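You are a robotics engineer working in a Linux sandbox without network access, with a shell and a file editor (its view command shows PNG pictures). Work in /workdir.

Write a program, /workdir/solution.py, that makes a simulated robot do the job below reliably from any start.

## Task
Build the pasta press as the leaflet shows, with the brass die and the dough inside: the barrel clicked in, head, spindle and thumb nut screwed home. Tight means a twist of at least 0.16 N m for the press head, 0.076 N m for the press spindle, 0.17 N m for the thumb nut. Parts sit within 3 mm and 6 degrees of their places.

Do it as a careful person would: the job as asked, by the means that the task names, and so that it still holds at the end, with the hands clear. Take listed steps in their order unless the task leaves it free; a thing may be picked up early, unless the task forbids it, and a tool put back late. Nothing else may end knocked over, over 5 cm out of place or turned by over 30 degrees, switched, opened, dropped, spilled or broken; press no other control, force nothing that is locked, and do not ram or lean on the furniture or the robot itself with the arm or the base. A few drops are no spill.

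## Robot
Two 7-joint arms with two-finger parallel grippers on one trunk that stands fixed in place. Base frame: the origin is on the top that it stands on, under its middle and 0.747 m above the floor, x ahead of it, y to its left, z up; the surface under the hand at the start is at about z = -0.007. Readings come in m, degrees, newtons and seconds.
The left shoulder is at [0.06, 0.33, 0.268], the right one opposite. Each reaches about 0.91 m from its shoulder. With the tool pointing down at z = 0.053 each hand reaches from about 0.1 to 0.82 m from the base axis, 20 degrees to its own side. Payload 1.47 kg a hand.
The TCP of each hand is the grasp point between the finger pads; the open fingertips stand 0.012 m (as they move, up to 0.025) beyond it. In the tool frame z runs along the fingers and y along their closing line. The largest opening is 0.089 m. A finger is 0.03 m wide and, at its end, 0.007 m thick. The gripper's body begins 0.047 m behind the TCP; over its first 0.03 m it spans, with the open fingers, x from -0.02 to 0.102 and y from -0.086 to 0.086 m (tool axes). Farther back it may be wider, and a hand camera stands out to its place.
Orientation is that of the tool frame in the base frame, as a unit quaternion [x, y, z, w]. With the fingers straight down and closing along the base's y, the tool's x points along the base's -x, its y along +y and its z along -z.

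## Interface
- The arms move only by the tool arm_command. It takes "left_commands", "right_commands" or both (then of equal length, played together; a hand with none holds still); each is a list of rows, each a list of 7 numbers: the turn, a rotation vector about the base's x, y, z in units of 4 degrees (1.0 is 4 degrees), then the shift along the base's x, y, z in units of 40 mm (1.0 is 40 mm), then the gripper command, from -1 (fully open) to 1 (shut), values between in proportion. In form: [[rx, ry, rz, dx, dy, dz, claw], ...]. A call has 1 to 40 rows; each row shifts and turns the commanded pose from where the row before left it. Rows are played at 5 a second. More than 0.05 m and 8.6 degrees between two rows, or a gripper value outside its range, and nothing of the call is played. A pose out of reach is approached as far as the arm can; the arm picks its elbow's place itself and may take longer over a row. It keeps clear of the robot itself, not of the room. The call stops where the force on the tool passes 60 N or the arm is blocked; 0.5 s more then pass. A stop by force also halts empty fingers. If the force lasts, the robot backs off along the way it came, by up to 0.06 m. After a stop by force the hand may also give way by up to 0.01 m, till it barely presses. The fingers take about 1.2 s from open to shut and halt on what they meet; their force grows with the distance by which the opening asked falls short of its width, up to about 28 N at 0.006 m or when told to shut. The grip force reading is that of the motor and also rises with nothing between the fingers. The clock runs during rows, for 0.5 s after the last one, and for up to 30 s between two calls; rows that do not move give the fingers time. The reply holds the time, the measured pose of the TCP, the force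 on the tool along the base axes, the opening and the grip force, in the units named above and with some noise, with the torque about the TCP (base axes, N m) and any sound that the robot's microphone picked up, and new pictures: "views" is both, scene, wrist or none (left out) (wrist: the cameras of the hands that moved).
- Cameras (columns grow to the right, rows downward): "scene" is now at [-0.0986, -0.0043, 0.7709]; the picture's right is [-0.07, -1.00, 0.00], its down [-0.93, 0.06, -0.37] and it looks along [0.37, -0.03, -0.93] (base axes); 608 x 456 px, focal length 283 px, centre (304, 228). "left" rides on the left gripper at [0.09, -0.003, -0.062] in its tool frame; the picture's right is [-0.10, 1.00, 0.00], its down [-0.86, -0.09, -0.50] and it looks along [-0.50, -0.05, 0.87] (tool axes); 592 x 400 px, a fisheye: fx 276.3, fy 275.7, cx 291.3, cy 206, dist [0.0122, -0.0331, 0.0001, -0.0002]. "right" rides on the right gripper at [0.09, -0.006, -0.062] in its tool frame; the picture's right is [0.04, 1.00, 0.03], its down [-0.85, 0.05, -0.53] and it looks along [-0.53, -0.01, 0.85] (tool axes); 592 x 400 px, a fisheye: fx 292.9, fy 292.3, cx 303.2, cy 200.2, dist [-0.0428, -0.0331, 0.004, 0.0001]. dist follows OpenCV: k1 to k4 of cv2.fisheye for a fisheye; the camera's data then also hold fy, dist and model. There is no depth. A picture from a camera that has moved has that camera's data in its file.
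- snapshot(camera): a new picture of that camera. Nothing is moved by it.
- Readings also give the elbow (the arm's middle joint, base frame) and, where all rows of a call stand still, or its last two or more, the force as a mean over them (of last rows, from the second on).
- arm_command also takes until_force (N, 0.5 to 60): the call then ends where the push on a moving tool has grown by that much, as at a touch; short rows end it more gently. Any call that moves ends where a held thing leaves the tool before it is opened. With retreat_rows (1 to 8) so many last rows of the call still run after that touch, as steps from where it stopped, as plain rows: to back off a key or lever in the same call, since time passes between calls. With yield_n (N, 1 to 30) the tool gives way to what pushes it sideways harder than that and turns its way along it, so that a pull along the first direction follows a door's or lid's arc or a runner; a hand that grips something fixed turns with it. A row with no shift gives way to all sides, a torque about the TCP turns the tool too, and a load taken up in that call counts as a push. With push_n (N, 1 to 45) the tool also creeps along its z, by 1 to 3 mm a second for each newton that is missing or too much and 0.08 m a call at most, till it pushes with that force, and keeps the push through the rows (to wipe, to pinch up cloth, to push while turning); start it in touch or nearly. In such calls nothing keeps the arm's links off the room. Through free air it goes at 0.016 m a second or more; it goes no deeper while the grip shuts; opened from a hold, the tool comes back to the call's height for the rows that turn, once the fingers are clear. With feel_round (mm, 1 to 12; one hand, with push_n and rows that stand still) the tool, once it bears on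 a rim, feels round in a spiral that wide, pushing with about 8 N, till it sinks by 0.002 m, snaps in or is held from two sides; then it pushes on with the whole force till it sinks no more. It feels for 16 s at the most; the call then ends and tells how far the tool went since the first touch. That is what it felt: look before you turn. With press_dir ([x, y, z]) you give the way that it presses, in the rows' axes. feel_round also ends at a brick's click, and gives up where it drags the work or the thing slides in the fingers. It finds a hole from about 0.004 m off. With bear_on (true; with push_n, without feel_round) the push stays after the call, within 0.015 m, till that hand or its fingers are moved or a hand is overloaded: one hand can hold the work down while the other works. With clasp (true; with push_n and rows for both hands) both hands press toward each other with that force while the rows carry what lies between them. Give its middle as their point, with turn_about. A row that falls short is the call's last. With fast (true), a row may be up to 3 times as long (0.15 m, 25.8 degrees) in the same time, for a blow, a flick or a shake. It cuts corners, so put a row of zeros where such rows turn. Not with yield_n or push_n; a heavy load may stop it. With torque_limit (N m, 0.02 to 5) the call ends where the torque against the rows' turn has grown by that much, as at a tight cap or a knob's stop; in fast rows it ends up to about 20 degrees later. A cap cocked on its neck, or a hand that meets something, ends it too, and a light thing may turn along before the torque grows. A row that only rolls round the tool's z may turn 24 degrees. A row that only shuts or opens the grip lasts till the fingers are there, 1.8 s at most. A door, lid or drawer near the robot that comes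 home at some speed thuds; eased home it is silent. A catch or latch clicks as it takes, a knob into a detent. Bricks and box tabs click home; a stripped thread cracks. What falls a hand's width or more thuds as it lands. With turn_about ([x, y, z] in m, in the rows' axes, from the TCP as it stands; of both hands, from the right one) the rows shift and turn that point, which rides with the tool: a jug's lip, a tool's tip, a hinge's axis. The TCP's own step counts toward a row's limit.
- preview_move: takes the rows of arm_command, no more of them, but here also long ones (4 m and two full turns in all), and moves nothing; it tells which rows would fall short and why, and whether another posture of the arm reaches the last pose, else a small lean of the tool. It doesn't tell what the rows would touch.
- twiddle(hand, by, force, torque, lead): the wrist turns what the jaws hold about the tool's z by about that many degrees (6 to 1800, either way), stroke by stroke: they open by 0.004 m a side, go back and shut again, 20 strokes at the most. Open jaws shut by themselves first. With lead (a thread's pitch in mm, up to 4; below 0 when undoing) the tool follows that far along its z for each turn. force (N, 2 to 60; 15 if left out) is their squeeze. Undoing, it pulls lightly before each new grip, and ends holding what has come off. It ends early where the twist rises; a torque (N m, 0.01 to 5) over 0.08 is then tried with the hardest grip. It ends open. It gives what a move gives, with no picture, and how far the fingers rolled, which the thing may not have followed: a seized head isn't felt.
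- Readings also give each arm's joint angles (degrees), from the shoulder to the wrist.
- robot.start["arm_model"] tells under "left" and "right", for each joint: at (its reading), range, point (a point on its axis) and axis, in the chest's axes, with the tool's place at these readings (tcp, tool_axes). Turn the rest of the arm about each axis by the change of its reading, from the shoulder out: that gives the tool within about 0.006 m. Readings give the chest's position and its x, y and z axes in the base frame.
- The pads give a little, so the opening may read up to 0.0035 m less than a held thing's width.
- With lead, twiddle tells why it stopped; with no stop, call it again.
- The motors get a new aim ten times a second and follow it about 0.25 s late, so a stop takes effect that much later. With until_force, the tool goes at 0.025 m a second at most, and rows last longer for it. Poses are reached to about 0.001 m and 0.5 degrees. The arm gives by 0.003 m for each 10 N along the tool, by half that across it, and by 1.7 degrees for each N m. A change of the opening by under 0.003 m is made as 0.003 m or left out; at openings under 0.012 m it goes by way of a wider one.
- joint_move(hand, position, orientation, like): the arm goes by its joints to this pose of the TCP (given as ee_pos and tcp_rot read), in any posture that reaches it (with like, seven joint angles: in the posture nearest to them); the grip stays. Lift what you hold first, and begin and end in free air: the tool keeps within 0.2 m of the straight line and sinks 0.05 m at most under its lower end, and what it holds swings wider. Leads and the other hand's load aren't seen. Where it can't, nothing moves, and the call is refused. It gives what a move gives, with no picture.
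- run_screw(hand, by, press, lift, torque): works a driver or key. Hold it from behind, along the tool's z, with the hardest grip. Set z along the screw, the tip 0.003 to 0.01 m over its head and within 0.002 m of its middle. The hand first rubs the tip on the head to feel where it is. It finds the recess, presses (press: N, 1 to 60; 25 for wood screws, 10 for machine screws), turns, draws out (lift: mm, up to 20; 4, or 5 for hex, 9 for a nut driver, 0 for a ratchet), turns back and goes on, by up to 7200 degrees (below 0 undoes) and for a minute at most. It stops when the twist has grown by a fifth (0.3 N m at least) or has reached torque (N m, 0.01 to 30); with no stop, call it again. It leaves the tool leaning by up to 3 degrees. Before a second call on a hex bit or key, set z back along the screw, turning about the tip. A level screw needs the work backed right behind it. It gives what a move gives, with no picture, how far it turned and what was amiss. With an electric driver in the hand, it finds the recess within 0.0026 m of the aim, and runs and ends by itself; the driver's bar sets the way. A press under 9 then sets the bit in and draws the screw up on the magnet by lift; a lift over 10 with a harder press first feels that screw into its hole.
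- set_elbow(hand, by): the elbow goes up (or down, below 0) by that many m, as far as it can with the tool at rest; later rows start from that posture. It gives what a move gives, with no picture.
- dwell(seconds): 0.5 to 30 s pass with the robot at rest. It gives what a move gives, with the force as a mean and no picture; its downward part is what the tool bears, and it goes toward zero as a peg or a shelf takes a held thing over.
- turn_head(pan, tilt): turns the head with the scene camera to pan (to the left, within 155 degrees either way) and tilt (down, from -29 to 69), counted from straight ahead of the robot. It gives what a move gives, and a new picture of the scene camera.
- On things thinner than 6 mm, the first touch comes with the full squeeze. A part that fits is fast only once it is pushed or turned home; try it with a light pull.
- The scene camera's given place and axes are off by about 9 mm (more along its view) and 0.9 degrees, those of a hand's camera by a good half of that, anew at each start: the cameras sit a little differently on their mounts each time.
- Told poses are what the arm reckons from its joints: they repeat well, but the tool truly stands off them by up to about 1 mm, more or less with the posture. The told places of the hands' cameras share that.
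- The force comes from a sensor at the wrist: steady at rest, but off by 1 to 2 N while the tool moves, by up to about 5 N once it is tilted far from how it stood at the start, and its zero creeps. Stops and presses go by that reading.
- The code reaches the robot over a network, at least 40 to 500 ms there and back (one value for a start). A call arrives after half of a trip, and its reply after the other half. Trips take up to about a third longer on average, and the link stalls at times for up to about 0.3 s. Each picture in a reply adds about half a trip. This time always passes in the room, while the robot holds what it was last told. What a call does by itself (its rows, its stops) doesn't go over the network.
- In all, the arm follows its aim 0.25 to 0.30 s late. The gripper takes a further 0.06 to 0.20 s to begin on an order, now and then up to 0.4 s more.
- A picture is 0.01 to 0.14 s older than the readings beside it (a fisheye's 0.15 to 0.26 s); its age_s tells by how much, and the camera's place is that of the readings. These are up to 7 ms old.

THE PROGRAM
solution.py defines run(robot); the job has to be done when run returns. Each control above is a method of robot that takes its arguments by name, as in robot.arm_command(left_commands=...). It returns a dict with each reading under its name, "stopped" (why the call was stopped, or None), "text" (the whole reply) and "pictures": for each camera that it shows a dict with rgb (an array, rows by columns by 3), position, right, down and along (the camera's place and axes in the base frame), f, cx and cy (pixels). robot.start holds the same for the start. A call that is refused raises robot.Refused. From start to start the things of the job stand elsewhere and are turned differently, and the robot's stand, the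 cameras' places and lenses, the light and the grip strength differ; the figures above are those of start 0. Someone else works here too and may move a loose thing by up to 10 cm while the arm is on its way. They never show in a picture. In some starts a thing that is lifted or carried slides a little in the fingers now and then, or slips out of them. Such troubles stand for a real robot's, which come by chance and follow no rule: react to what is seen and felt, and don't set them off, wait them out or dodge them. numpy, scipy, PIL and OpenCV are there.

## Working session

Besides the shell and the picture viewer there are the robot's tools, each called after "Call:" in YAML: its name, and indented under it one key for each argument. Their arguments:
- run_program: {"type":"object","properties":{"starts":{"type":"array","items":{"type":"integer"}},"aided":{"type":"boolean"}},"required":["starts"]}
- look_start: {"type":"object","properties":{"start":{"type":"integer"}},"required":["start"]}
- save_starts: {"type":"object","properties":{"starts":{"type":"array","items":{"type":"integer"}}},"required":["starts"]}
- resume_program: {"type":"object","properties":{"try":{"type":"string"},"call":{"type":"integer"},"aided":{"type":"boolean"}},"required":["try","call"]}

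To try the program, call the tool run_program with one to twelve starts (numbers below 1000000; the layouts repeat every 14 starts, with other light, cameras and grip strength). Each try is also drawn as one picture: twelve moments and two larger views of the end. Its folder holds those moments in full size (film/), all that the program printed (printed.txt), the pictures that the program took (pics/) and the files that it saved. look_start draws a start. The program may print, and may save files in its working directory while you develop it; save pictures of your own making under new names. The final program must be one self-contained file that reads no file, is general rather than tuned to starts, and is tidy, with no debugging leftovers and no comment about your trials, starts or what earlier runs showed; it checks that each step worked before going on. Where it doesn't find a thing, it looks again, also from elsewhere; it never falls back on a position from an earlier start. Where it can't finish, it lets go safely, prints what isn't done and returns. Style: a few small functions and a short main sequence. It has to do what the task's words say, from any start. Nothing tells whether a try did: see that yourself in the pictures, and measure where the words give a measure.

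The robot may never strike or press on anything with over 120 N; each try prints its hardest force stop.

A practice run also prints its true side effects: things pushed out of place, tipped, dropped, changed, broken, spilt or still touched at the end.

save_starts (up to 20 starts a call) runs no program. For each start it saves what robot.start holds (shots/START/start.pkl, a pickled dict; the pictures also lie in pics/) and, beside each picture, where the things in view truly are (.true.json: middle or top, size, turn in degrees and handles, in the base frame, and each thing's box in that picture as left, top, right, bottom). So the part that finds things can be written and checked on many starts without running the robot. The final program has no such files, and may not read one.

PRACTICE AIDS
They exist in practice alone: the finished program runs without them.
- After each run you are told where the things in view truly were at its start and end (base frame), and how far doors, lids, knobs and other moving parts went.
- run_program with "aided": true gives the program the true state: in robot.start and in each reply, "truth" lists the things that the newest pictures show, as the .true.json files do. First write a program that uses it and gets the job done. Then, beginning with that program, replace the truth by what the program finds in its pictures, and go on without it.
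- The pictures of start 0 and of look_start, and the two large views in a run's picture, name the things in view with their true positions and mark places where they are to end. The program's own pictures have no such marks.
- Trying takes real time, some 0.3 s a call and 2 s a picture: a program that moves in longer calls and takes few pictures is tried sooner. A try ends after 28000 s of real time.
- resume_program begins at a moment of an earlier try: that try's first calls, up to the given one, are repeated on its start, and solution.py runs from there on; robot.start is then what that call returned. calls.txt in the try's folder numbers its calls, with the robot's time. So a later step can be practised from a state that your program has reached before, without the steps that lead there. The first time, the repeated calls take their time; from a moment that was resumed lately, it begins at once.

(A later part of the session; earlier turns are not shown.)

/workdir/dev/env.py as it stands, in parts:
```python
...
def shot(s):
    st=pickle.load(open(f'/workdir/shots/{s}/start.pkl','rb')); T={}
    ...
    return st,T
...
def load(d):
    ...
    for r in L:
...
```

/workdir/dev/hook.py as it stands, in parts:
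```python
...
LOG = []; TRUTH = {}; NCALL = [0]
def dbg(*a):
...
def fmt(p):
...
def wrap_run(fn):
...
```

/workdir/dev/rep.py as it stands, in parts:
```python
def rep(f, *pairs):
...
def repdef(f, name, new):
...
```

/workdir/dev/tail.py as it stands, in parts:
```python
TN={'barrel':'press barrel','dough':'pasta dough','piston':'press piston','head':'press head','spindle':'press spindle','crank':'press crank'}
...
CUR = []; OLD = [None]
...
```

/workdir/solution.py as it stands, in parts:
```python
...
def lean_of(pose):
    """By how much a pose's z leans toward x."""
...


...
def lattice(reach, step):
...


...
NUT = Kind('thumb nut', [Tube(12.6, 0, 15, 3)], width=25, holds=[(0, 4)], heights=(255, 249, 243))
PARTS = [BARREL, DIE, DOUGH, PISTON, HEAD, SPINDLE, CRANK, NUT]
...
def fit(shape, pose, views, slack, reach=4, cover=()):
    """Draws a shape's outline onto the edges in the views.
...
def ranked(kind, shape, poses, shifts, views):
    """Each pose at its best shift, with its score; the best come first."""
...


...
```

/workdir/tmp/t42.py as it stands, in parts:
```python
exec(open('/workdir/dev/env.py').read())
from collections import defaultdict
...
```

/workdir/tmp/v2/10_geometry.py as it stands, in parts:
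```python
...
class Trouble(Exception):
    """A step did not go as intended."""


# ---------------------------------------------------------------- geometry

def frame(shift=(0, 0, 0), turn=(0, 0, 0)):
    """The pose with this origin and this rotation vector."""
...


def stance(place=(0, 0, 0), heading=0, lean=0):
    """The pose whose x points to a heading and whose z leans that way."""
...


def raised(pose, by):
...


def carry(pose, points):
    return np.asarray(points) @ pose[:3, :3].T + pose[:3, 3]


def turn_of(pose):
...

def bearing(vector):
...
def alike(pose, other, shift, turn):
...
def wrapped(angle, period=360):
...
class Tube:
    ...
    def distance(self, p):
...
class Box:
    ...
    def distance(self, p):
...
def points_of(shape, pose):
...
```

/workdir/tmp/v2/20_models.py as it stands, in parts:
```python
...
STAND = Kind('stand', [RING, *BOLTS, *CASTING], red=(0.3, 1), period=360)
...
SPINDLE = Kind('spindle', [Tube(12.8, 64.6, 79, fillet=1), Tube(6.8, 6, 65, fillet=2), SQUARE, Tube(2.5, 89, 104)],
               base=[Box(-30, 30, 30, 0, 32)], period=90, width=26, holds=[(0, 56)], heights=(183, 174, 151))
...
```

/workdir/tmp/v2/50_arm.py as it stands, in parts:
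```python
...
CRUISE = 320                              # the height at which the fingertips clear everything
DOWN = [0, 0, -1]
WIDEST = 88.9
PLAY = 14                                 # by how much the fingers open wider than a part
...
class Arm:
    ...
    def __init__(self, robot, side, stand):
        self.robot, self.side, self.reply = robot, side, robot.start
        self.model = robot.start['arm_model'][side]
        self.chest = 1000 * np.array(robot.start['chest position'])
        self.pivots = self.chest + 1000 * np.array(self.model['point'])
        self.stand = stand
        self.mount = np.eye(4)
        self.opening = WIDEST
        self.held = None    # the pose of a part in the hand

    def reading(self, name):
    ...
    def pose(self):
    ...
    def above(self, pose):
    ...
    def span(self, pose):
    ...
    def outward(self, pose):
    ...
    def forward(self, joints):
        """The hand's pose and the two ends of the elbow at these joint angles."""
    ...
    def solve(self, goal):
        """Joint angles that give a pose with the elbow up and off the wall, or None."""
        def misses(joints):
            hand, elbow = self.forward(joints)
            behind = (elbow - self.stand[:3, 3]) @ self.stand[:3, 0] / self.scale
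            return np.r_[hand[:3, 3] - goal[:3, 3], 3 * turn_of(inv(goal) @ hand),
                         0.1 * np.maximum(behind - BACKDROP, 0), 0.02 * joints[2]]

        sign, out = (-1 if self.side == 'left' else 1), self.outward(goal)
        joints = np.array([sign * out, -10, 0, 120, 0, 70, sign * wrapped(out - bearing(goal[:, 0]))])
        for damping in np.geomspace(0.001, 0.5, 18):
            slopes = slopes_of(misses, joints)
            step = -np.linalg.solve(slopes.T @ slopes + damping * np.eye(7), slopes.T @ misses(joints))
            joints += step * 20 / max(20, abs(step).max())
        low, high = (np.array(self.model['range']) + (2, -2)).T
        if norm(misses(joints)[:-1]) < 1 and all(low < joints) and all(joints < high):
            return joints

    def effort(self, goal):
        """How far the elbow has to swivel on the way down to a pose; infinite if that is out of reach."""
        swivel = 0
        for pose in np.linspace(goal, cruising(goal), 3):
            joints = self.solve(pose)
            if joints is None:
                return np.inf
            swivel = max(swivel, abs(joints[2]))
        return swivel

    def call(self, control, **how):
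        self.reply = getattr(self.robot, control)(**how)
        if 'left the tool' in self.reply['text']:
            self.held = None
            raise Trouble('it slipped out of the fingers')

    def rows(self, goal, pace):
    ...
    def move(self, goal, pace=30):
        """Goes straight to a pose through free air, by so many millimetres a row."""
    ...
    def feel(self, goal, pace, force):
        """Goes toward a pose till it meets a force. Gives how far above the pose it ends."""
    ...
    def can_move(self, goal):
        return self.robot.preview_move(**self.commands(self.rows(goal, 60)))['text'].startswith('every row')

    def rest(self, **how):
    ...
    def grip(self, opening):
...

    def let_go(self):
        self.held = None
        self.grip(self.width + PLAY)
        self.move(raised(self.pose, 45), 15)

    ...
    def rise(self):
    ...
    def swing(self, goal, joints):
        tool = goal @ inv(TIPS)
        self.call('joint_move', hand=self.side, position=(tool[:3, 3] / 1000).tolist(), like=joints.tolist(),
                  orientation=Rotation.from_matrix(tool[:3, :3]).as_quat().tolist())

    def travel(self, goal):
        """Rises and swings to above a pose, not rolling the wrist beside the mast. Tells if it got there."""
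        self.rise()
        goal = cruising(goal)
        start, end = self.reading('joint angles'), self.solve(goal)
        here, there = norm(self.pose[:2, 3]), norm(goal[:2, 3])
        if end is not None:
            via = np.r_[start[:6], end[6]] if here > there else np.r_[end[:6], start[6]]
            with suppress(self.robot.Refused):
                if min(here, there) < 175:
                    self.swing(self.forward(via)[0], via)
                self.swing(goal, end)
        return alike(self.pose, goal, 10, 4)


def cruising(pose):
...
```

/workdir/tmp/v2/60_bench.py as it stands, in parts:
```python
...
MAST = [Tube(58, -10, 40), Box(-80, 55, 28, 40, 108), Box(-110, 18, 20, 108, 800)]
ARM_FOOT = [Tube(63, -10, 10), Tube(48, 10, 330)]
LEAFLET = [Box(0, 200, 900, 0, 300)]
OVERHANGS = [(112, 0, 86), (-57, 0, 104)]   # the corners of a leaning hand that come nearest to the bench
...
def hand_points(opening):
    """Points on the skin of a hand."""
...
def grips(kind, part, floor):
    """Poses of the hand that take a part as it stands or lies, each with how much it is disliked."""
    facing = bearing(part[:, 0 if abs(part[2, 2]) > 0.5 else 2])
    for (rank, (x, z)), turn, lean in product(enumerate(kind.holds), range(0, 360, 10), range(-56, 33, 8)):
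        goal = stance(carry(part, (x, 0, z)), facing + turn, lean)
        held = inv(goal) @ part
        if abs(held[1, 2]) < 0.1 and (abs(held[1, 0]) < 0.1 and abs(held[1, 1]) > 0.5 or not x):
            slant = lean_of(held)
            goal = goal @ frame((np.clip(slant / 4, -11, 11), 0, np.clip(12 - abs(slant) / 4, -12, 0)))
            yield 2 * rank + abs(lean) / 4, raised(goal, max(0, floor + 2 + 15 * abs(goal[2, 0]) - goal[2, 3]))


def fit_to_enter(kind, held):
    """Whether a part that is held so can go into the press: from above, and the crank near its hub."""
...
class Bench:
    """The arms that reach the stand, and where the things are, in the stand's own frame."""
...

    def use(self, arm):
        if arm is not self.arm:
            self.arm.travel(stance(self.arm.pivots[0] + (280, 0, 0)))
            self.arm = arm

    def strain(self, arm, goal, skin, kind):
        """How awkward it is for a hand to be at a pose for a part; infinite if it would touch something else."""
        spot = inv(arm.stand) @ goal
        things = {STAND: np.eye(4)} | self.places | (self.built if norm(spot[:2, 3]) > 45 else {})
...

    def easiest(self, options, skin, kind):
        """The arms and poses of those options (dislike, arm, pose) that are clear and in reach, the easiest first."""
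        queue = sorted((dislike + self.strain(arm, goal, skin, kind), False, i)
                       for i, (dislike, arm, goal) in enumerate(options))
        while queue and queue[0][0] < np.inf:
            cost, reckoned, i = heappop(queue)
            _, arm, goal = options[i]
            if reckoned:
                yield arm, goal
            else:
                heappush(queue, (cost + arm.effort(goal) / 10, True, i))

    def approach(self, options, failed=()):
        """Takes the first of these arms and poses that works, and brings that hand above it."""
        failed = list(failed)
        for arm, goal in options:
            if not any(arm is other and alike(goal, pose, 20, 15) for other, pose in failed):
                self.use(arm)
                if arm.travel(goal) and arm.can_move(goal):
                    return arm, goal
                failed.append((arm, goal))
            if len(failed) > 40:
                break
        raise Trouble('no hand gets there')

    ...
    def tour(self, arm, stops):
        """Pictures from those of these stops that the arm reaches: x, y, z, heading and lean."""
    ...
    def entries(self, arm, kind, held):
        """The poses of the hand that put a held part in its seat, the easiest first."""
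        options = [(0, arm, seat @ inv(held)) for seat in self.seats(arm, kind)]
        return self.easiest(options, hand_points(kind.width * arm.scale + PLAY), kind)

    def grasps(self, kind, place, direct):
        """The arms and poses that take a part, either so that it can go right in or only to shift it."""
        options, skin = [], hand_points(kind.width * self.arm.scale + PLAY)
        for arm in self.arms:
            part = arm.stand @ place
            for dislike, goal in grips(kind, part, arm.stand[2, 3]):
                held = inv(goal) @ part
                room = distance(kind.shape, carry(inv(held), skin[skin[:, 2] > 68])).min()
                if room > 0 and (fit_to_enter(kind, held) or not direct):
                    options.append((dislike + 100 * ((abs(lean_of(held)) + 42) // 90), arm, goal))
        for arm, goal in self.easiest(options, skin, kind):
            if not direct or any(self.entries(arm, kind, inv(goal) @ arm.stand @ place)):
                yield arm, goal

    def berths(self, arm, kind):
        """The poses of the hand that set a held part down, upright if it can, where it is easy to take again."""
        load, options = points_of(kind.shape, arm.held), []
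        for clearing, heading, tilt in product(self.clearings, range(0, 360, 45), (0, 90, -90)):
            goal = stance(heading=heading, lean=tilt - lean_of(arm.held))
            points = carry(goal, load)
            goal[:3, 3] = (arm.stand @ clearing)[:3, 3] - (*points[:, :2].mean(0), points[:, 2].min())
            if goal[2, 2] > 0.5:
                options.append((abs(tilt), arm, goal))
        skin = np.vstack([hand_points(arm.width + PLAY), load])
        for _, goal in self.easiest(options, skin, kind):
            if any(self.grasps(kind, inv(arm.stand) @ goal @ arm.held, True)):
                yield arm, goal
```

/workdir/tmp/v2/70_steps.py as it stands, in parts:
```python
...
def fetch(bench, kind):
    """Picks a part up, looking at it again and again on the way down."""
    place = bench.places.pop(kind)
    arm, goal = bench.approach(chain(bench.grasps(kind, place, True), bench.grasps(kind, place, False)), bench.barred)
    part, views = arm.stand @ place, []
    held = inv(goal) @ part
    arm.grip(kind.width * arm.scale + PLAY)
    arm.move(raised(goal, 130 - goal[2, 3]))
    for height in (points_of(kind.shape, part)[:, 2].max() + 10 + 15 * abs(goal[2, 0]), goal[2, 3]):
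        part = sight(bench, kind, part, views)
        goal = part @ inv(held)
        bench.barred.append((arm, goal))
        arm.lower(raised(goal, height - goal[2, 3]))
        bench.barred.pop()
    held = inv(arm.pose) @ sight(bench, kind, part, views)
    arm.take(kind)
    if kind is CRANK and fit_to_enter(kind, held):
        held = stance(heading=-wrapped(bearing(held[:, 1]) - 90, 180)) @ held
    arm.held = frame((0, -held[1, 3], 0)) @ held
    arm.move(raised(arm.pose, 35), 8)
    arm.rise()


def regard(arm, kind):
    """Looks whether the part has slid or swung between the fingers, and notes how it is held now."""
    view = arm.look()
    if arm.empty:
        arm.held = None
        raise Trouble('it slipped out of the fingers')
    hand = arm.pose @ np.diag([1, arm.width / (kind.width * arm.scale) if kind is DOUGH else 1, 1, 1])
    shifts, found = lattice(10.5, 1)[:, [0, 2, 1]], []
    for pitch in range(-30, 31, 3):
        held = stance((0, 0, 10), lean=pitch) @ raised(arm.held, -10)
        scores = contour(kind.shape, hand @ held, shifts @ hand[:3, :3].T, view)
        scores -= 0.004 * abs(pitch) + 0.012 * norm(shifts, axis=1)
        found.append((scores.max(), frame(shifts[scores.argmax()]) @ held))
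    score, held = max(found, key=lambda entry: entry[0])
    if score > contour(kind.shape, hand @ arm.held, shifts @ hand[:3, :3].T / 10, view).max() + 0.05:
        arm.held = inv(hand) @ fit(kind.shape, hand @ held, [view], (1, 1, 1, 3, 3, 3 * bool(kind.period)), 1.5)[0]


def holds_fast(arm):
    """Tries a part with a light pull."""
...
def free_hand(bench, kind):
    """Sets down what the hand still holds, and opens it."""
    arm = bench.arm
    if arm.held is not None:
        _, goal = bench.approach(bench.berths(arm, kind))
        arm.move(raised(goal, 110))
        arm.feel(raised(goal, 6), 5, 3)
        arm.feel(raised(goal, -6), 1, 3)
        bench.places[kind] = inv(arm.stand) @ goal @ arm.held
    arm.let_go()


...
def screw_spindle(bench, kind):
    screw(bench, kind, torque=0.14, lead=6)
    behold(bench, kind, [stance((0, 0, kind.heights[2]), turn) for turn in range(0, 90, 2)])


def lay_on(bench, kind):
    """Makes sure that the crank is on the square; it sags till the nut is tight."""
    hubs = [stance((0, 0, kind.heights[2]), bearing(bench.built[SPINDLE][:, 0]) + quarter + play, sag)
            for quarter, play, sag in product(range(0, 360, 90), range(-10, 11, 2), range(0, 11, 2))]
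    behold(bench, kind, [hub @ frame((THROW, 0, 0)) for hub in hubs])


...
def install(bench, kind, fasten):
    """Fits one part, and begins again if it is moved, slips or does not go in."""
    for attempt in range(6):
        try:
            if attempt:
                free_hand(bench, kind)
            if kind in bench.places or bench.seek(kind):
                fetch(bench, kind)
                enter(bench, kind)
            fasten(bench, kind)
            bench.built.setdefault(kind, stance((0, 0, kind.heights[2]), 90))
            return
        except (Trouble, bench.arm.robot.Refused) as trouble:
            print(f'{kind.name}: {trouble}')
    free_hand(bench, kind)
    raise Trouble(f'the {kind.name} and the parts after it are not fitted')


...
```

```bash
cd /workdir && cat > tmp/ed1.py <<'E'
import sys; sys.path.insert(0,'/workdir/dev')
from rep import *
A='src/50_arm.py'; B='src/60_bench.py'; S='src/70_steps.py'
rep(A,"        self.held = None    # the pose of a part in the hand\n",
      "        self.load = self.held = None    # the part in the hand, and its pose there\n",
 "self.rows(goal, 60)))","self.rows(goal, 12)))",
 """        if 'left the tool' in self.reply['text']:
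            self.held = None
""","""        if 'left the tool' in self.reply['text']:
            self.load = None
""",
 """    def let_go(self):
        self.held = None
""","""    def let_go(self):
        self.load = None
""",
 """off the wall, or None.\"\"\"""","""off the wall.\"\"\"""",
 """        if norm(misses(joints)[:-1]) < 1 and all(low < joints) and all(joints < high):
            return joints
""","""        if norm(misses(joints)[:-1]) > 1 or any(joints < low) or any(high < joints):
            raise Trouble('it is out of reach')
        return joints

    def way(self, goal, count):
        \"\"\"So many poses that the hand passes on a swing to a goal.\"\"\"
        postures = np.linspace(self.reading('joint angles'), self.solve(goal), count + 1)
        return [self.forward(joints)[0] for joints in postures[1:]]
""",
"""        self.reply = getattr(self.robot, control)(**how)
""","""        try:
            self.reply = getattr(self.robot, control)(**how)
        except self.robot.Refused as refusal:
            raise Trouble(refusal) from None
""")
repdef(A,'effort','''
    def effort(self, goal):
        """How far the elbow has to swivel on the way down to a pose; infinite if that is out of reach."""
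        with suppress(Trouble):
            return max(abs(self.solve(pose)[2]) for pose in np.linspace(goal, cruising(goal), 3))
        return np.inf
''')
repdef(A,'travel','''
    def travel(self, goal):
        """Rises and swings to above a pose, not rolling the wrist beside the mast."""
        self.rise()
        goal = cruising(goal)
        start, end = self.reading('joint angles'), self.solve(goal)
        here, there = norm(self.pose[:2, 3]), norm(goal[:2, 3])
        if min(here, there) < 175:
            via = np.r_[start[:6], end[6]] if here > there else np.r_[end[:6], start[6]]
            self.swing(self.forward(via)[0], via)
        self.swing(goal, end)
''')
rep(A,"""                  orientation=Rotation.from_matrix(tool[:3, :3]).as_quat().tolist())
""","""                  orientation=Rotation.from_matrix(tool[:3, :3]).as_quat().tolist())
        if not alike(self.pose, goal, 10, 4):
            raise Trouble(f'the {self.side} arm fell short')
""","raise Trouble('it slipped out of the fingers')","raise Slipped('it slipped out of the fingers')")
rep('src/10_geometry.py','''    """A step did not go as intended."""
''','''    """A step did not go as intended."""


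class Slipped(Exception):
    """The hand has lost its part."""
''')
repdef(B,'use','''
    def use(self, arm):
        """Changes to an arm; the other one turns aside."""
        if arm is not self.arm:
            aside = 60 if self.arm.side == 'left' else -60
            self.arm.travel(stance(self.arm.pivots[0], aside) @ frame((280, 0, 0)))
            self.arm = arm
''')
repdef(B,'strain','''
    def gap(self, arm, goal, skin, built):
        """How near the points on a hand and its load come to other things, with the hand at a pose."""
        things = {STAND: np.eye(4)} | self.places | built
        shapes = [(arm.stand @ place, kind.shape) for kind, place in things.items()]
        shapes += [(arm.stand @ place, kind.base) for kind, place in self.bases.items()]
        shapes += [(frame((*each.pivots[0][:2], 0)), ARM_FOOT) for each in self.arms]
        shapes += [(stance(heading=arm.reply['head pan, tilt'][0]), MAST),
                   (arm.stand @ stance((max((inv(arm.stand) @ goal)[0, 3] + 50, 120), 0, 0), lean=30), LEAFLET)]
        return min(distance(shape, carry(inv(pose) @ goal, skin)).min() for pose, shape in shapes)

    def strain(self, arm, goal, skin):
        """How awkward it is for a hand to be at a pose; infinite if it would touch something."""
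        spot = inv(arm.stand) @ goal
        gap = self.gap(arm, goal, skin, self.built if norm(spot[:2, 3]) > 45 else {})
        if gap < 2 or carry(spot, OVERHANGS)[:, 2].min() < 4:
            return np.inf
        return 60 / gap + (wrapped(bearing(goal[:, 0]) - arm.outward(goal)) / 110) ** 2 + arm.span(goal) / 50
''')
rep(B,'def easiest(self, options, skin, kind):','def easiest(self, options, skin):','self.strain(arm, goal, skin, kind)','self.strain(arm, goal, skin)',
 'hand_points(kind.width * arm.scale + PLAY), kind)','hand_points(kind.width * arm.scale + PLAY))',
 'for arm, goal in self.easiest(options, skin, kind):','for arm, goal in self.easiest(options, skin):',
 'for _, goal in self.easiest(options, skin, kind):','for _, goal in self.easiest(options, skin):')
repdef(B,'approach','''
    def convey(self, goal):
        """Brings the hand above a pose. It carries a part in short swings, and no higher than it has to."""
        arm = self.arm
        if arm.load:
            skin = np.vstack([hand_points(arm.width), points_of(arm.load.shape, arm.held)])
            between = inv(cruising(arm.pose)) @ cruising(goal)
            with suppress(Trouble):
                for stop in arm.way(goal, 1 + int(np.hypot(norm(between[:3, 3]), norm(turn_of(between))) / 50)):
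                    stop = raised(stop, arm.above(stop))
                    way, lift = arm.way(stop, 4), 0
                    while lift < CRUISE - stop[2, 3] and any(
                            self.gap(arm, raised(pose, lift), skin, self.built) < 15 for pose in way):
                        lift += 15
                    if lift:
                        arm.move(raised(arm.pose, lift), 20)
                    arm.swing(raised(stop, lift), arm.solve(raised(stop, lift)))
                return
        arm.travel(goal)

    def approach(self, options, failed=()):
        """Takes the first of these arms and poses that works, and brings that hand above it."""
        failed = list(failed)
        for arm, goal in options:
            if not any(arm is other and alike(goal, pose, 20, 15) for other, pose in failed):
                with suppress(Trouble):
                    self.use(arm)
                    self.convey(goal)
                    if arm.can_move(goal):
                        return arm, goal
                failed.append((arm, goal))
            if len(failed) > 40:
                break
        raise Trouble('no hand gets there')
''')
rep(S,"""    place = bench.places.pop(kind)
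    arm, goal =""","""    place = bench.places.pop(kind)
    for arm in bench.arms:
        arm.grip(kind.width * arm.scale + PLAY)
    arm, goal =""",
"""    held = inv(goal) @ part
    arm.grip(kind.width * arm.scale + PLAY)
""","""    held = inv(goal) @ part
""",
"""    arm.held = frame((0, -held[1, 3], 0)) @ held
    arm.move(raised(arm.pose, 35), 8)
    arm.rise()
""","""    arm.load, arm.held = kind, frame((0, -held[1, 3], 0)) @ held
    arm.move(raised(arm.pose, 35), 8)
""",
"""        arm.held = None
        raise Trouble('it slipped""","""        arm.load = None
        raise Slipped('it slipped""",
"    if arm.held is not None:","    if arm.load:",
"except (Trouble, bench.arm.robot.Refused) as trouble","except (Trouble, Slipped) as trouble",
"        arm.move(raised(goal, 110))\n","        arm.move(raised(goal, min(arm.above(goal), 110)))\n",
".max() + 0.05:",".max() + 0.07:")
repdef(S,'enter','''
def caught(arm, gap):
    """Whether the held part, at rest so far above its seat, has entered. The spindle is turned into its thread."""
    if arm.load is SPINDLE and gap < 12:
        for _ in range(3):
            arm.feel(about(arm.stand, -16) @ arm.pose, 1, 10)
    return gap < 3 and arm.load is not SPINDLE or gap < 12 and holds_fast(arm)


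def enter(bench, kind):
    """Lowers the held part into the press, feeling for the opening if it meets a rim, and lets go."""
    arm = bench.arm
    clear = arm.scale * (kind.heights[0] - kind.heights[1]) + 20
    for twist in (0, 4, -4, 8, -8):
        regard(arm, kind)
        if not fit_to_enter(kind, arm.held):
            raise Trouble('it has to be set down and taken anew')
        _, goal = bench.approach(bench.entries(arm, kind, arm.held))
        seat = about(arm.stand, twist) @ goal @ arm.held
        arm.move(raised(goal, clear))
        regard(arm, kind)
        goal = seat @ inv(arm.held)
        arm.move(raised(goal, clear - 8), 5)
        if caught(arm, arm.feel(goal, 2, 3)):
            return arm.let_go()
        arm.rest(push_n=5, feel_round=4, press_dir=DOWN)
        if caught(arm, arm.feel(raised(arm.pose, -arm.above(goal)), 2, 3)):
            return arm.let_go()
        arm.feel(raised(arm.pose, clear), 5, 15)
        if arm.reply['stopped']:
            return arm.let_go()
    raise Trouble('it did not go in')
''')
rep('src/10_geometry.py','''def carry(pose''','''def about(pose, turn):
    """The motion that turns things about a pose's z."""
    return pose @ stance(heading=turn) @ inv(pose)


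def carry(pose''')
E
python3 tmp/ed1.py && W=140 sh dev/lg.sh 031 127 222 262 | head -50
```

```text
   held head (637.8 262.0 317.7 h132.5 t0.5) TRUE 637 262 z317..344 yaw 68 tilt 0
223 travel/swing l t467 (500.4 349.7 319.8 h-17.7 t0.2) F 0.2 -0.3 -1.6 w50.4 27.7 
   held head (501.0 349.7 318.3 h102.4 t-0.1) TRUE 500 350 z318..345 yaw 38 tilt 0
226 enter/move l t471 (500.4 349.4 175.9 h-17.7 t0.2) F 0.52 -0.22 -2.17 w50.4 27.2 
   held head (500.7 349.4 174.5 h102.3 t-0.1) TRUE 500 349 z174..201 yaw 38 tilt 0
228 enter/move l t474 (501.0 349.7 161.8 h-17.1 t0.2) F 0.19 -0.38 -1.43 w50.4 28.0 
229 enter/feel l t477 (501.0 349.6 144.0 h-17.7 t0.3) F 1.39 -0.28 -2.07 w50.4 27.1 STOP11 force
230 grip/rest l t478 (501.0 349.6 143.9 h-17.7 t0.3) F 0.58 -0.36 -0.23 w64.0 0.1 
231 let_go/move l t480 (501.1 349.8 188.9 h-17.7 t0.3) F 0.08 -0.35 0.09 w64.0 0.1 
232 rise/move l t482 (500.4 349.4 320.4 h-17.7 t0.3) F -0.06 -0.18 0.33 w64.0 0.1 
233 travel/swing l t484 (500.4 349.7 320.1 h2.6 t0.3) F 0.2 -0.2 0.2 w64.0 0.1 
235 grip/rest l t485 (500.4 349.6 320.1 h2.5 t0.3) F 0.22 -0.36 0.17 w64.0 0.1 
236 lower/move l t487 (501.1 349.8 195.9 h2.5 t-0.2) F 0.4 -0.15 -0.2 w64.0 0.2 
237 lower/feel l t490 (501.2 350.0 146.0 h2.5 t-0.2) F -0.22 -0.27 0.27 w64.0 0.1 
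238 grip/rest l t492 (501.2 349.6 146.2 h2.4 t-0.1) F -0.13 -0.42 0.44 w50.4 27.4 
239 grip/rest l t494 (501.2 349.7 146.1 h2.4 t-0.1) F -0.02 -0.2 0.31 w64.0 0.0 
240 install/screw l t563 (501.0 349.4 141.5 h7.6 t-0.9) F 0.26 -0.16 -0.16 w64.0 0.1 fingers rolled: 872.0 strokes: 8 stopped: the twist at 
241 grip/rest l t565 (501.0 349.4 141.4 h7.6 t-0.9) F 0.27 -0.15 -0.2 w78.0 0.1 
242 let_go/move l t567 (501.0 349.5 186.5 h7.6 t-0.9) F 0.24 -0.2 0.05 w78.0 0.0 
243 rise/move l t569 (501.3 349.6 319.8 h7.6 t-0.9) F 0.24 0.06 0.23 w78.0 0.1 
244 travel/swing l t570 (500.9 349.8 319.4 h2.4 t0.3) F 0.1 0.0 0.2 w78.0 0.1 
246 grip/rest l t572 (501.0 349.8 320.3 h2.4 t0.3) F 0.27 -0.12 0.2 w0.0 22.6 
247 probe/move l t574 (501.1 349.5 202.9 h2.4 t-0.2) F 0.57 -0.12 -0.42 w0.0 22.4 
248 probe/feel l t576 (501.2 349.4 171.3 h2.4 t-0.2) F 0.45 -0.27 0.09 w0.0 23.2 
249 probe/feel l t580 (501.4 349.3 162.8 h2.4 t-0.2) F 0.3 -0.4 0.6 w0.0 22.7 STOP13 force
PROBE head -0.5
DONE head (500.9 349.5 136.6 h-137.5 t0.0) TRUE 500 349 z174..201 yaw 38 tilt 0
STEP spindle call 249
250 rise/move l t585 (500.4 349.0 319.8 h2.4 t-0.2) F 0.04 -0.21 0.26 w0.0 23.4 
251 rise/move l t586 (501.6 349.3 319.6 h2.4 t-0.2) F 0.5 0.03 -0.06 w0.0 22.5 
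252 travel/swing l t588 (599.8 457.5 319.9 h8.7 t0.2) F 0.3 0.3 0.1 w0.0 22.3 
254 grip/rest l t590 (599.9 456.9 319.8 h8.7 t-0.2) F 0.22 -0.2 0.08 w38.8 0.0 
255 fetch/move l t593 (598.9 456.6 129.8 h8.6 t0.4) F 0.46 -0.19 -0.17 w38.8 0.2 
   sight spindle (599.2 457.7 -9.3 h-163.2 t0.0) TRUE 600 458 z-3..90 yaw 17 tilt 0 like 0.55
257 lower/move l t595 (599.3 458.0 130.0 h6.4 t-0.4) F 0.21 -0.03 0.0 w38.8 0.0 
258 lower/feel l t598 (599.1 457.6 99.7 h7.0 t0.5) F 0.41 -0.08 0.37 w38.8 0.0 
   sight spindle (599.3 457.6 -9.3 h-163.3 t0.0) TRUE 600 458 z-3..90 yaw 17 tilt 0 like 0.52
260 lower/move l t600 (599.1 457.8 99.8 h6.5 t0.4) F 0.35 -0.02 -0.13 w38.8 0.1 
261 lower/feel l t604 (599.2 457.5 43.6 h6.5 t-0.3) F 0.48 -0.24 0.01 w38.8 0.1 
   sight spindle (599.4 457.5 -9.2 h-163.3 t0.0) TRUE 600 458 z-3..90 yaw 17 tilt 0 like 0.52
```

```bash
cd /workdir && cat > tmp/t43.py <<'E'
exec(open('/workdir/dev/env.py').read())
ims=[cv2.resize(shot(s)[0]['pictures']['scene']['rgb'][...,::-1],None,fx=.66,fy=.66,interpolation=cv2.INTER_AREA) for s in (0,2,3,4,7,8,9,11)]
cv2.imwrite('/workdir/tmp/a.png',np.vstack([np.hstack(ims[:4]),np.hstack(ims[4:])]))
E
python3 tmp/t43.py
```

```text
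(no output)
```

View /workdir/tmp/a.png

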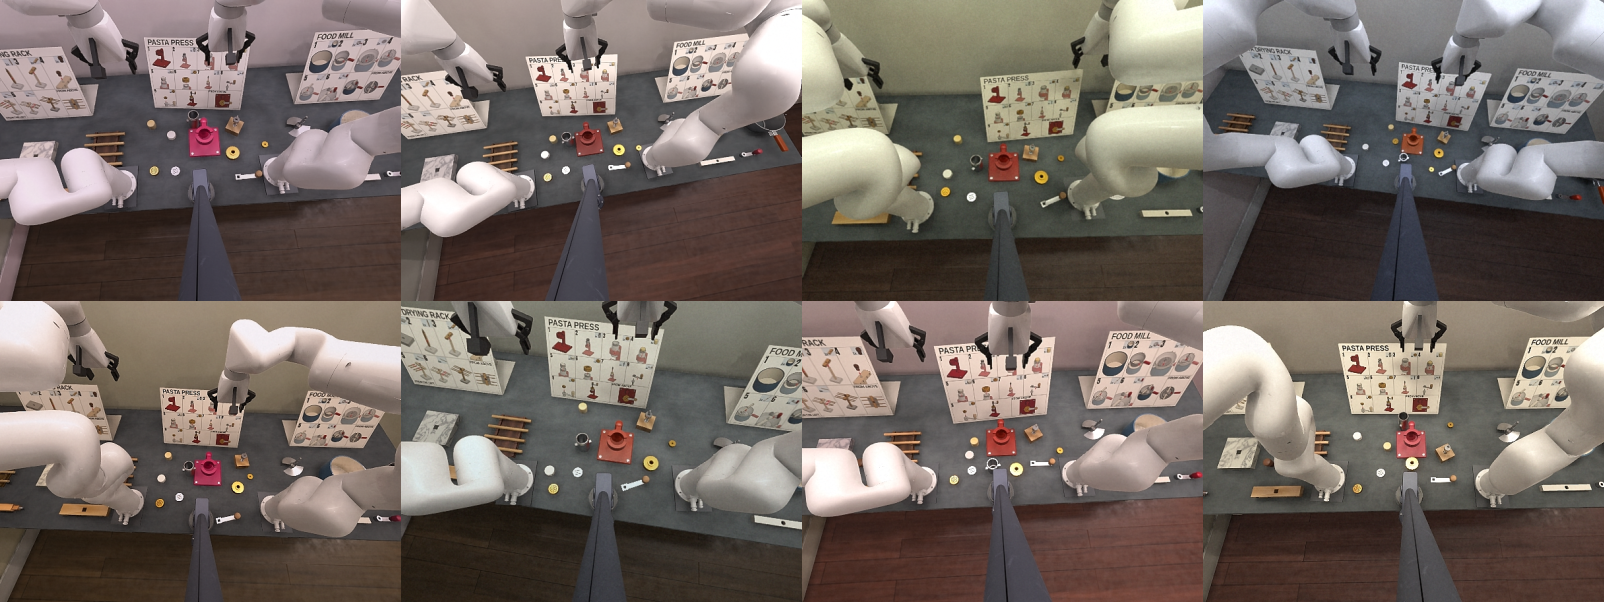

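```bash
cd /workdir && sed -i 's/(0,2,3,4,7,8,9,11)/(1,5,10,12,6,13)/; s/ims\[:4\]/ims[:3]/; s/ims\[4:\]/ims[3:]/' tmp/t43.py && python3 tmp/t43.py
```

```text
(no output)
```

View /workdir/tmp/a.png

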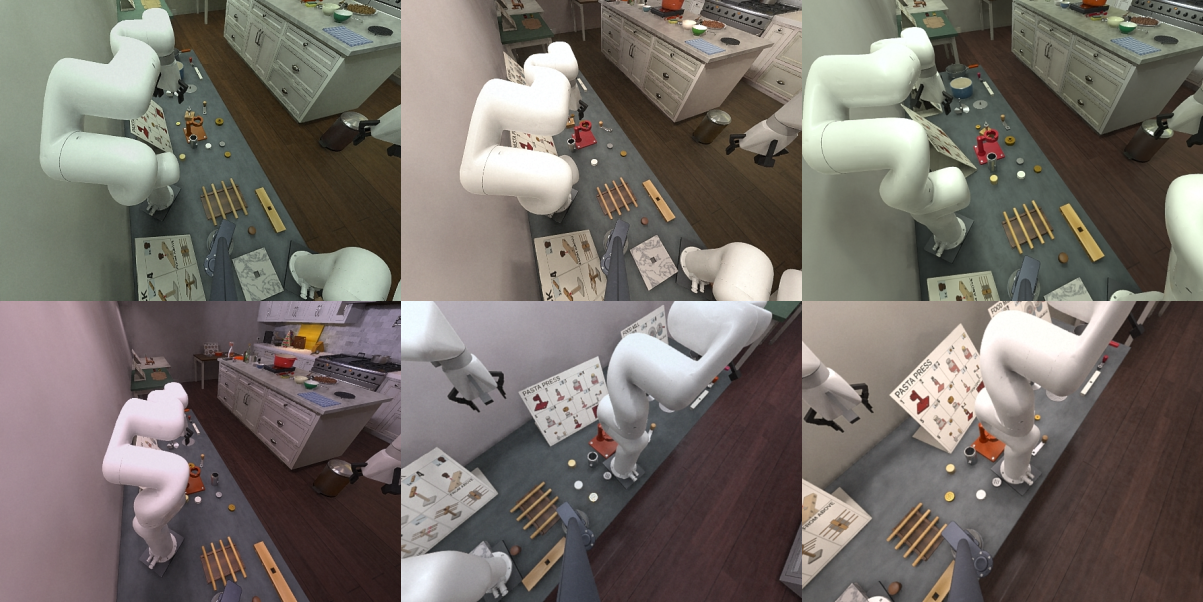

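```bash
cd /workdir && cat > tmp/ed2.py <<'E'
import sys; sys.path.insert(0,'/workdir/dev')
from rep import *
A='src/50_arm.py'; B='src/60_bench.py'; S='src/70_steps.py'
rep(B,"aside = 60 if self.arm.side == 'left' else -60","aside = 50 if self.arm.side == 'left' else -50","frame((280, 0, 0))","frame((380, 0, 0))")
repdef(S,'behold','''
def behold(bench, kind, places, height):
    """Looks at the top of the press from a height, and notes which of these places a part has there."""
    arm = bench.arm
    arm.grip(WIDEST)
    views = bench.tour(arm, [(0, 0, height, heading, 0) for heading in (-60, 0, 60)])
    score, pose = ranked(kind, kind.shape, [arm.stand @ place for place in places], lattice(2, 0.5), views)[0]
    if score < 0.2:
        raise Trouble('it is not seen in its place')
    bench.built[kind] = inv(arm.stand) @ fit(kind.shape, pose, views, (1, 1, 1, 0, 0, 10), 1)[0]
''')
rep(S,"for turn in range(0, 90, 2)])","for turn in range(0, 90, 2)], 245)","for hub in hubs])","for hub in hubs], CRUISE)")
E
python3 tmp/ed2.py && cat > dev/drop.py <<'E'
def drop_run(robot):
    rng = np.random.default_rng(int(abs(robot.start['left_ee_pos'][0]) * 1e4))
    bench = Bench(robot)
    for r in LOG:
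        if 'mount' in r: r['phase'] = 'survey'
    LOG[-1]['cal'] = {a.side: (a.stand, a.mount) for a in bench.arms}
    LOG[-1]['places'] = {k.name: p for k, p in bench.places.items()}
    for kind in [NUT] + PARTS[:-1]:
        CUR.append(kind)
        try:
            if kind not in bench.places: continue
            fetch(bench, kind)
            arm = bench.arm
            here = arm.pose
            stop = stance(here[:3, 3] * 0.65 + 0.35 * (arm.stand @ frame((-90, 0, 0)))[:3, 3], 0)
            stop = stance((*stop[:2, 3], 200), arm.outward(stop), lean_of(stance(heading=-bearing(here[:, 0])) @ here))
            bench.convey(stop)
            arm.move(raised(arm.pose, max(0, here[2, 3] + 45 - arm.pose[2, 3])))
            tilt = rng.choice([-50, -35, 30])
            with suppress(Trouble): arm.move(arm.pose @ stance(lean=tilt))
            dbg('DROP', kind.name, fmt(arm.pose @ arm.held))
            arm.let_go()
        except (Trouble, Slipped) as e:
            dbg('PRINT', kind.name, e)
            with suppress(Trouble): bench.arm.let_go()
        arm = bench.arm
        arm.grip(WIDEST)
        n = len(LOG)
        bench.tour(arm, [(0, 0, CRUISE, h, 0) for h in range(-150, 151, 60)])
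        T = {}
        for r in LOG[n:]:
            r['phase'] = 'seek'; T.update({t['name']: t for t in r['truth']})
        t = T.get(TN.get(kind.name, kind.name))
        dbg('LIES', kind.name, t and (np.round(np.array(t['centre']) * 1e3), t['foot_top_z'], t['yaw'], t['tilt']))
        if t:
            p = carry(inv(arm.stand), 1e3 * np.array(t['centre']))
            n = len(LOG)
            z = 170 if norm(p[:2]) > 120 else 200
            for h, lean in ((-70, 0), (0, 16), (70, 0)):
                bench.tour(arm, [(p[0], p[1], z if p[0] < 60 else 300, h, lean)])
            for r in LOG[n:]: r['phase'] = 'close'
            bench.places[kind] = frame((p[0], p[1], 0))
run = wrap_run(drop_run)
E
cat src/[0-9]*.py dev/hook.py dev/tail.py dev/drop.py > solution.py && python3 -m pyflakes solution.py 2>/dev/null | head; python3 -c "import solution"
```

```text
(no output)
```

Call:
run_program:
  starts: [100,127,111,120,150,107]
  aided: true

```text
start 100: the program ran to its end; ended at 968 s after 525 calls; force stops 0; side effects: pp die on the floor; pp ribbon die was pushed out of place; pp dough was dropped, not set down; picture: runs/032_start100/film.png
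truly, at the start (base frame, m): brass die middle [0.084, 0.201, 0.0], turned -66.0 degrees; pasta dough middle [0.272, 0.149, 0.01], turned -81.0 degrees; press piston middle [0.2, 0.201, 0.002], turned -96.0 degrees; press crank middle [0.057, -0.145, 0.016], turned -97.0 degrees; press barrel middle [0.24, 0.072, 0.037], turned -75.0 degrees; press head middle [0.14, -0.166, 0.007], turned -97.0 degrees; press spindle middle [0.271, -0.179, 0.05], turned -83.0 degrees; thumb nut middle [0.13, -0.268, 0.0], turned -107.0 degrees; dowel middle [0.299, 0.414, 0.013], turned -4.0 degrees; dowel middle [0.255, 0.417, 0.013], turned -4.0 degrees; pasta press leaflet middle [0.486, -0.022, 0.12], turned -101.0 degrees; dowel middle [0.21, 0.42, 0.013], turned -4.0 degrees; dowel rest middle [0.233, 0.418, 0.002], turned -94.0 degrees; dowel middle [0.165, 0.422, 0.013], turned -4.0 degrees; spindle block middle [0.271, -0.179, 0.009], turned -83.0 degrees; drying rack leaflet middle [0.536, 0.694, 0.12], turned -94.0 degrees
truly, at the end (base frame, m): brass die middle [-0.21, 1.301, -0.74], turned -72.0 degrees; pasta dough middle [0.227, 0.07, 0.01], turned -85.0 degrees; press piston middle [0.2, 0.201, 0.002], turned -96.0 degrees; press crank middle [0.057, -0.145, 0.016], turned -97.0 degrees; press barrel middle [0.165, 0.168, 0.015], turned -121.0 degrees; press head middle [0.183, 0.0, 0.019], turned -10.0 degrees; press spindle middle [0.201, -0.097, 0.014], turned -159.0 degrees; thumb nut middle [0.13, -0.268, 0.0], turned -107.0 degrees; spindle block middle [0.27, -0.179, 0.009], turned -83.0 degrees; steel die middle [0.117, 0.105, 0.0], turned 103.0 degrees; pasta press leaflet middle [0.486, -0.022, 0.12], turned -101.0 degrees; rack knob middle [0.179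, 0.577, 0.01], turned -94.0 degrees; drying rack leaflet middle [0.536, 0.694, 0.12], turned -94.0 degrees; dowel middle [0.299, 0.414, 0.013], turned -4.0 degrees; dowel middle [0.255, 0.417, 0.013], turned -4.0 degrees; dowel middle [0.21, 0.42, 0.013], turned -4.0 degrees

start 127: the program ran to its end; ended at 833 s after 461 calls; force stops 0; side effects: pp piston on the floor; picture: runs/032_start127/film.png
truly, at the start (base frame, m): brass die middle [0.426, 0.126, -0.001], turned 68.0 degrees; pasta dough middle [0.296, 0.342, 0.008], turned 45.0 degrees; press piston middle [0.431, 0.247, 0.001], turned 20.0 degrees; press crank middle [0.71, 0.399, 0.013], turned 25.0 degrees; press barrel middle [0.404, 0.327, 0.032], turned 70.0 degrees; press head middle [0.638, 0.262, 0.005], turned 68.0 degrees; press spindle middle [0.6, 0.458, 0.044], turned 17.0 degrees; thumb nut middle [0.511, 0.496, -0.001], turned 38.0 degrees; pasta press leaflet middle [0.379, 0.604, 0.121], turned 42.0 degrees
truly, at the end (base frame, m):

start 111: the program ran to its end; ended at 17 s after 4 calls; force stops 4, the hardest at 87 N; side effects: none; picture: runs/032_start111/film.png
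truly, at the start (base frame, m): brass die middle [0.177, -0.073, -0.001], turned -77.0 degrees; pasta dough middle [0.258, -0.152, 0.008], turned -80.0 degrees; press piston middle [0.091, -0.159, 0.001], turned -66.0 degrees; press crank middle [0.054, -0.484, 0.014], turned -89.0 degrees; press barrel middle [0.227, -0.243, 0.034], turned -55.0 degrees; press head middle [0.187, -0.507, 0.005], turned -62.0 degrees; press spindle middle [0.285, -0.456, 0.047], turned -107.0 degrees; thumb nut middle [0.156, -0.607, -0.001], turned -75.0 degrees; sieve disk middle [0.182, -0.81, 0.002], turned -84.0 degrees; dowel middle [0.225, 0.094, 0.012], turned 6.0 degrees; mill paddle middle [0.319, -0.781, 0.04], turned -54.0 degrees; cross bar middle [0.084, -0.981, 0.0], turned 6.0 degrees; dowel middle [0.182, 0.09, 0.012], turned 6.0 degrees; pasta press leaflet middle [0.485, -0.391, 0.135], turned -73.0 degrees
truly, at the end (base frame, m): brass die middle [0.177, -0.073, -0.001], turned -77.0 degrees; pasta dough middle [0.258, -0.152, 0.008], turned -80.0 degrees; press piston middle [0.091, -0.159, 0.001], turned -66.0 degrees; press crank middle [0.054, -0.484, 0.014], turned -89.0 degrees; press barrel middle [0.227, -0.243, 0.034], turned -55.0 degrees; press head middle [0.187, -0.507, 0.005], turned -62.0 degrees; press spindle middle [0.285, -0.456, 0.047], turned -107.0 degrees; thumb nut middle [0.156, -0.607, -0.001], turned -75.0 degrees; drying rack leaflet middle [0.413, 0.411, 0.135], turned -84.0 degrees; sieve disk middle [0.182, -0.81, 0.002], turned -84.0 degrees; mill paddle middle [0.319, -0.781, 0.04], turned -54.0 degrees; cross bar middle [0.084, -0.981, 0.0], turned 6.0 degrees

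start 120: the program ran to its end; ended at 921 s after 544 calls; force stops 3, the hardest at 77 N; side effects: pp die on the floor; picture: runs/032_start120/film.png
truly, at the start (base frame, m): brass die middle [0.032, 0.186, 0.003], turned -112.0 degrees; pasta dough middle [0.378, 0.098, 0.012], turned -89.0 degrees; press piston middle [0.1, 0.208, 0.005], turned -108.0 degrees; press crank middle [0.06, -0.117, 0.018], turned -70.0 degrees; press barrel middle [0.206, 0.084, 0.039], turned -74.0 degrees; press head middle [0.141, -0.179, 0.009], turned -108.0 degrees; press spindle middle [0.318, -0.166, 0.052], turned -109.0 degrees; thumb nut middle [0.229, -0.271, 0.002], turned -110.0 degrees; pasta press leaflet middle [0.513, 0.024, 0.127], turned -97.0 degrees; dowel middle [0.316, 0.392, 0.016], turned 173.0 degrees; dowel middle [0.271, 0.397, 0.016], turned 173.0 degrees; spindle block middle [0.318, -0.166, 0.011], turned -109.0 degrees; dowel middle [0.226, 0.402, 0.016], turned 173.0 degrees; dowel rest middle [0.247, 0.4, 0.005], turned -97.0 degrees; dowel middle [0.181, 0.407, 0.016], turned 173.0 degrees; steel die middle [0.097, 0.1, 0.003], turned -77.0 degrees
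truly, at the end (base frame, m): pasta dough middle [0.298, 0.03, 0.012], turned -91.0 degrees; press piston middle [0.18, 0.205, 0.013], turned 1.0 degrees; press crank middle [0.055, -0.121, 0.018], turned -58.0 degrees; press barrel middle [0.257, 0.202, 0.017], turned -72.0 degrees; press head middle [0.071, 0.009, 0.023], turned 91.0 degrees; press spindle middle [0.216, -0.162, 0.007], turned -40.0 degrees; spindle block middle [0.318, -0.166, 0.011], turned -109.0 degrees; rack knob middle [0.2, 0.561, 0.014], turned -97.0 degrees; steel die middle [0.098, 0.099, 0.003], turned -76.0 degrees; drying rack leaflet middle [0.563, 0.661, 0.127], turned -97.0 degrees; pasta press leaflet middle [0.513, 0.024, 0.127], turned -97.0 degrees; mill paddle middle [0.212, -0.482, 0.042], turned -67.0 degrees; dowel middle [0.271, 0.397, 0.016], turned 173.0 degrees; dowel middle [0.316, 0.392, 0.016], turned 173.0 degrees; dowel middle [0.226, 0.402, 0.016], turned 173.0 degrees; dowel middle [0.181, 0.407, 0.016], turned 173.0 degrees

start 150: the program ran to its end; ended at 780 s after 427 calls; force stops 0; side effects: pp die on the floor; pressed on wally- with the arm or base; picture: runs/032_start150/film.png
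truly, at the start (base frame, m): brass die middle [0.494, 0.088, 0.001], turned 40.0 degrees; pasta dough middle [0.348, 0.266, 0.011], turned 32.0 degrees; press piston middle [0.427, 0.154, 0.003], turned 15.0 degrees; press crank middle [0.757, 0.372, 0.017], turned 44.0 degrees; press barrel middle [0.425, 0.308, 0.038], turned 55.0 degrees; press head middle [0.626, 0.29, 0.007], turned 6.0 degrees; press spindle middle [0.629, 0.437, 0.052], turned 73.0 degrees; thumb nut middle [0.666, 0.517, 0.0], turned 14.0 degrees; pasta press leaflet middle [0.394, 0.597, 0.12], turned 62.0 degrees; rack head middle [0.262, -0.148, 0.005], turned 134.0 degrees
truly, at the end (base frame, m): brass die middle [0.987, -0.284, -0.739], turned -97.0 degrees; pasta dough middle [0.348, 0.266, 0.011], turned 32.0 degrees; press piston middle [0.478, 0.141, 0.003], turned 123.0 degrees; press crank middle [0.758, 0.37, 0.017], turned 42.0 degrees; press barrel middle [0.398, 0.237, 0.016], turned -29.0 degrees; press head middle [0.574, 0.209, 0.007], turned 8.0 degrees; press spindle middle [0.632, 0.449, 0.005], turned -16.0 degrees; thumb nut middle [0.765, 0.483, 0.0], turned 122.0 degrees; spindle block middle [0.682, 0.456, 0.01], turned 70.0 degrees; pasta press leaflet middle [0.394, 0.597, 0.12], turned 62.0 degrees; steel die middle [0.497, 0.202, 0.001], turned 71.0 degrees; mill paddle middle [0.788, 0.71, 0.04], turned 74.0 degrees; sieve disk middle [0.896, 0.62, 0.004], turned 44.0 degrees

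start 107: the program ran to its end; ended at 968 s after 581 calls; force stops 0; side effects: pp head is still touched; picture: runs/032_start107/film.png
truly, at the start (base frame, m): brass die middle [0.06, 0.193, 0.005], turned -76.0 degrees; pasta dough middle [0.227, 0.108, 0.014], turned -94.0 degrees; press piston middle [0.167, 0.13, 0.007], turned -127.0 degrees; press crank middle [0.117, -0.186, 0.02], turned -92.0 degrees; press barrel middle [0.101, 0.028, 0.04], turned -78.0 degrees; press head middle [0.092, -0.071, 0.011], turned -77.0 degrees; press spindle middle [0.256, -0.161, 0.053], turned -64.0 degrees; thumb nut middle [0.171, -0.273, 0.004], turned -81.0 degrees; pasta press leaflet middle [0.454, -0.008, 0.139], turned -86.0 degrees; spindle block middle [0.256, -0.161, 0.013], turned -64.0 degrees; dowel middle [0.281, 0.433, 0.018], turned 180.0 degrees; dowel middle [0.236, 0.433, 0.018], turned 180.0 degrees; dowel middle [0.192, 0.433, 0.018], turned 180.0 degrees; dowel rest middle [0.213, 0.433, 0.007], turned -90.0 degrees; dowel middle [0.147, 0.433, 0.018], turned 180.0 degrees
truly, at the end (base frame, m): brass die middle [0.042, 0.103, 0.005], turned 150.0 degrees; pasta dough middle [0.144, 0.105, 0.014], turned -94.0 degrees; press piston middle [0.145, 0.068, 0.015], turned -41.0 degrees; press crank middle [0.117, -0.186, 0.02], turned -92.0 degrees; press barrel middle [0.105, 0.045, 0.019], turned -174.0 degrees; press head middle [0.0, -0.252, 0.024], turned -49.0 degrees; press spindle middle [0.187, -0.137, 0.009], turned -39.0 degrees; thumb nut middle [0.342, -0.116, 0.004], turned 16.0 degrees; spindle block middle [0.256, -0.161, 0.013], turned -64.0 degrees; pasta press leaflet middle [0.454, -0.008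, 0.139], turned -86.0 degrees; steel die middle [0.097, 0.12, 0.005], turned -70.0 degrees; drying rack leaflet middle [0.497, 0.728, 0.139], turned -90.0 degrees; rack knob middle [0.148, 0.588, 0.015], turned -90.0 degrees; mill paddle middle [0.276, -0.447, 0.043], turned -60.0 degrees; dowel middle [0.281, 0.433, 0.018], turned 180.0 degrees; sieve disk middle [0.135, -0.462, 0.007], turned -90.0 degrees
```

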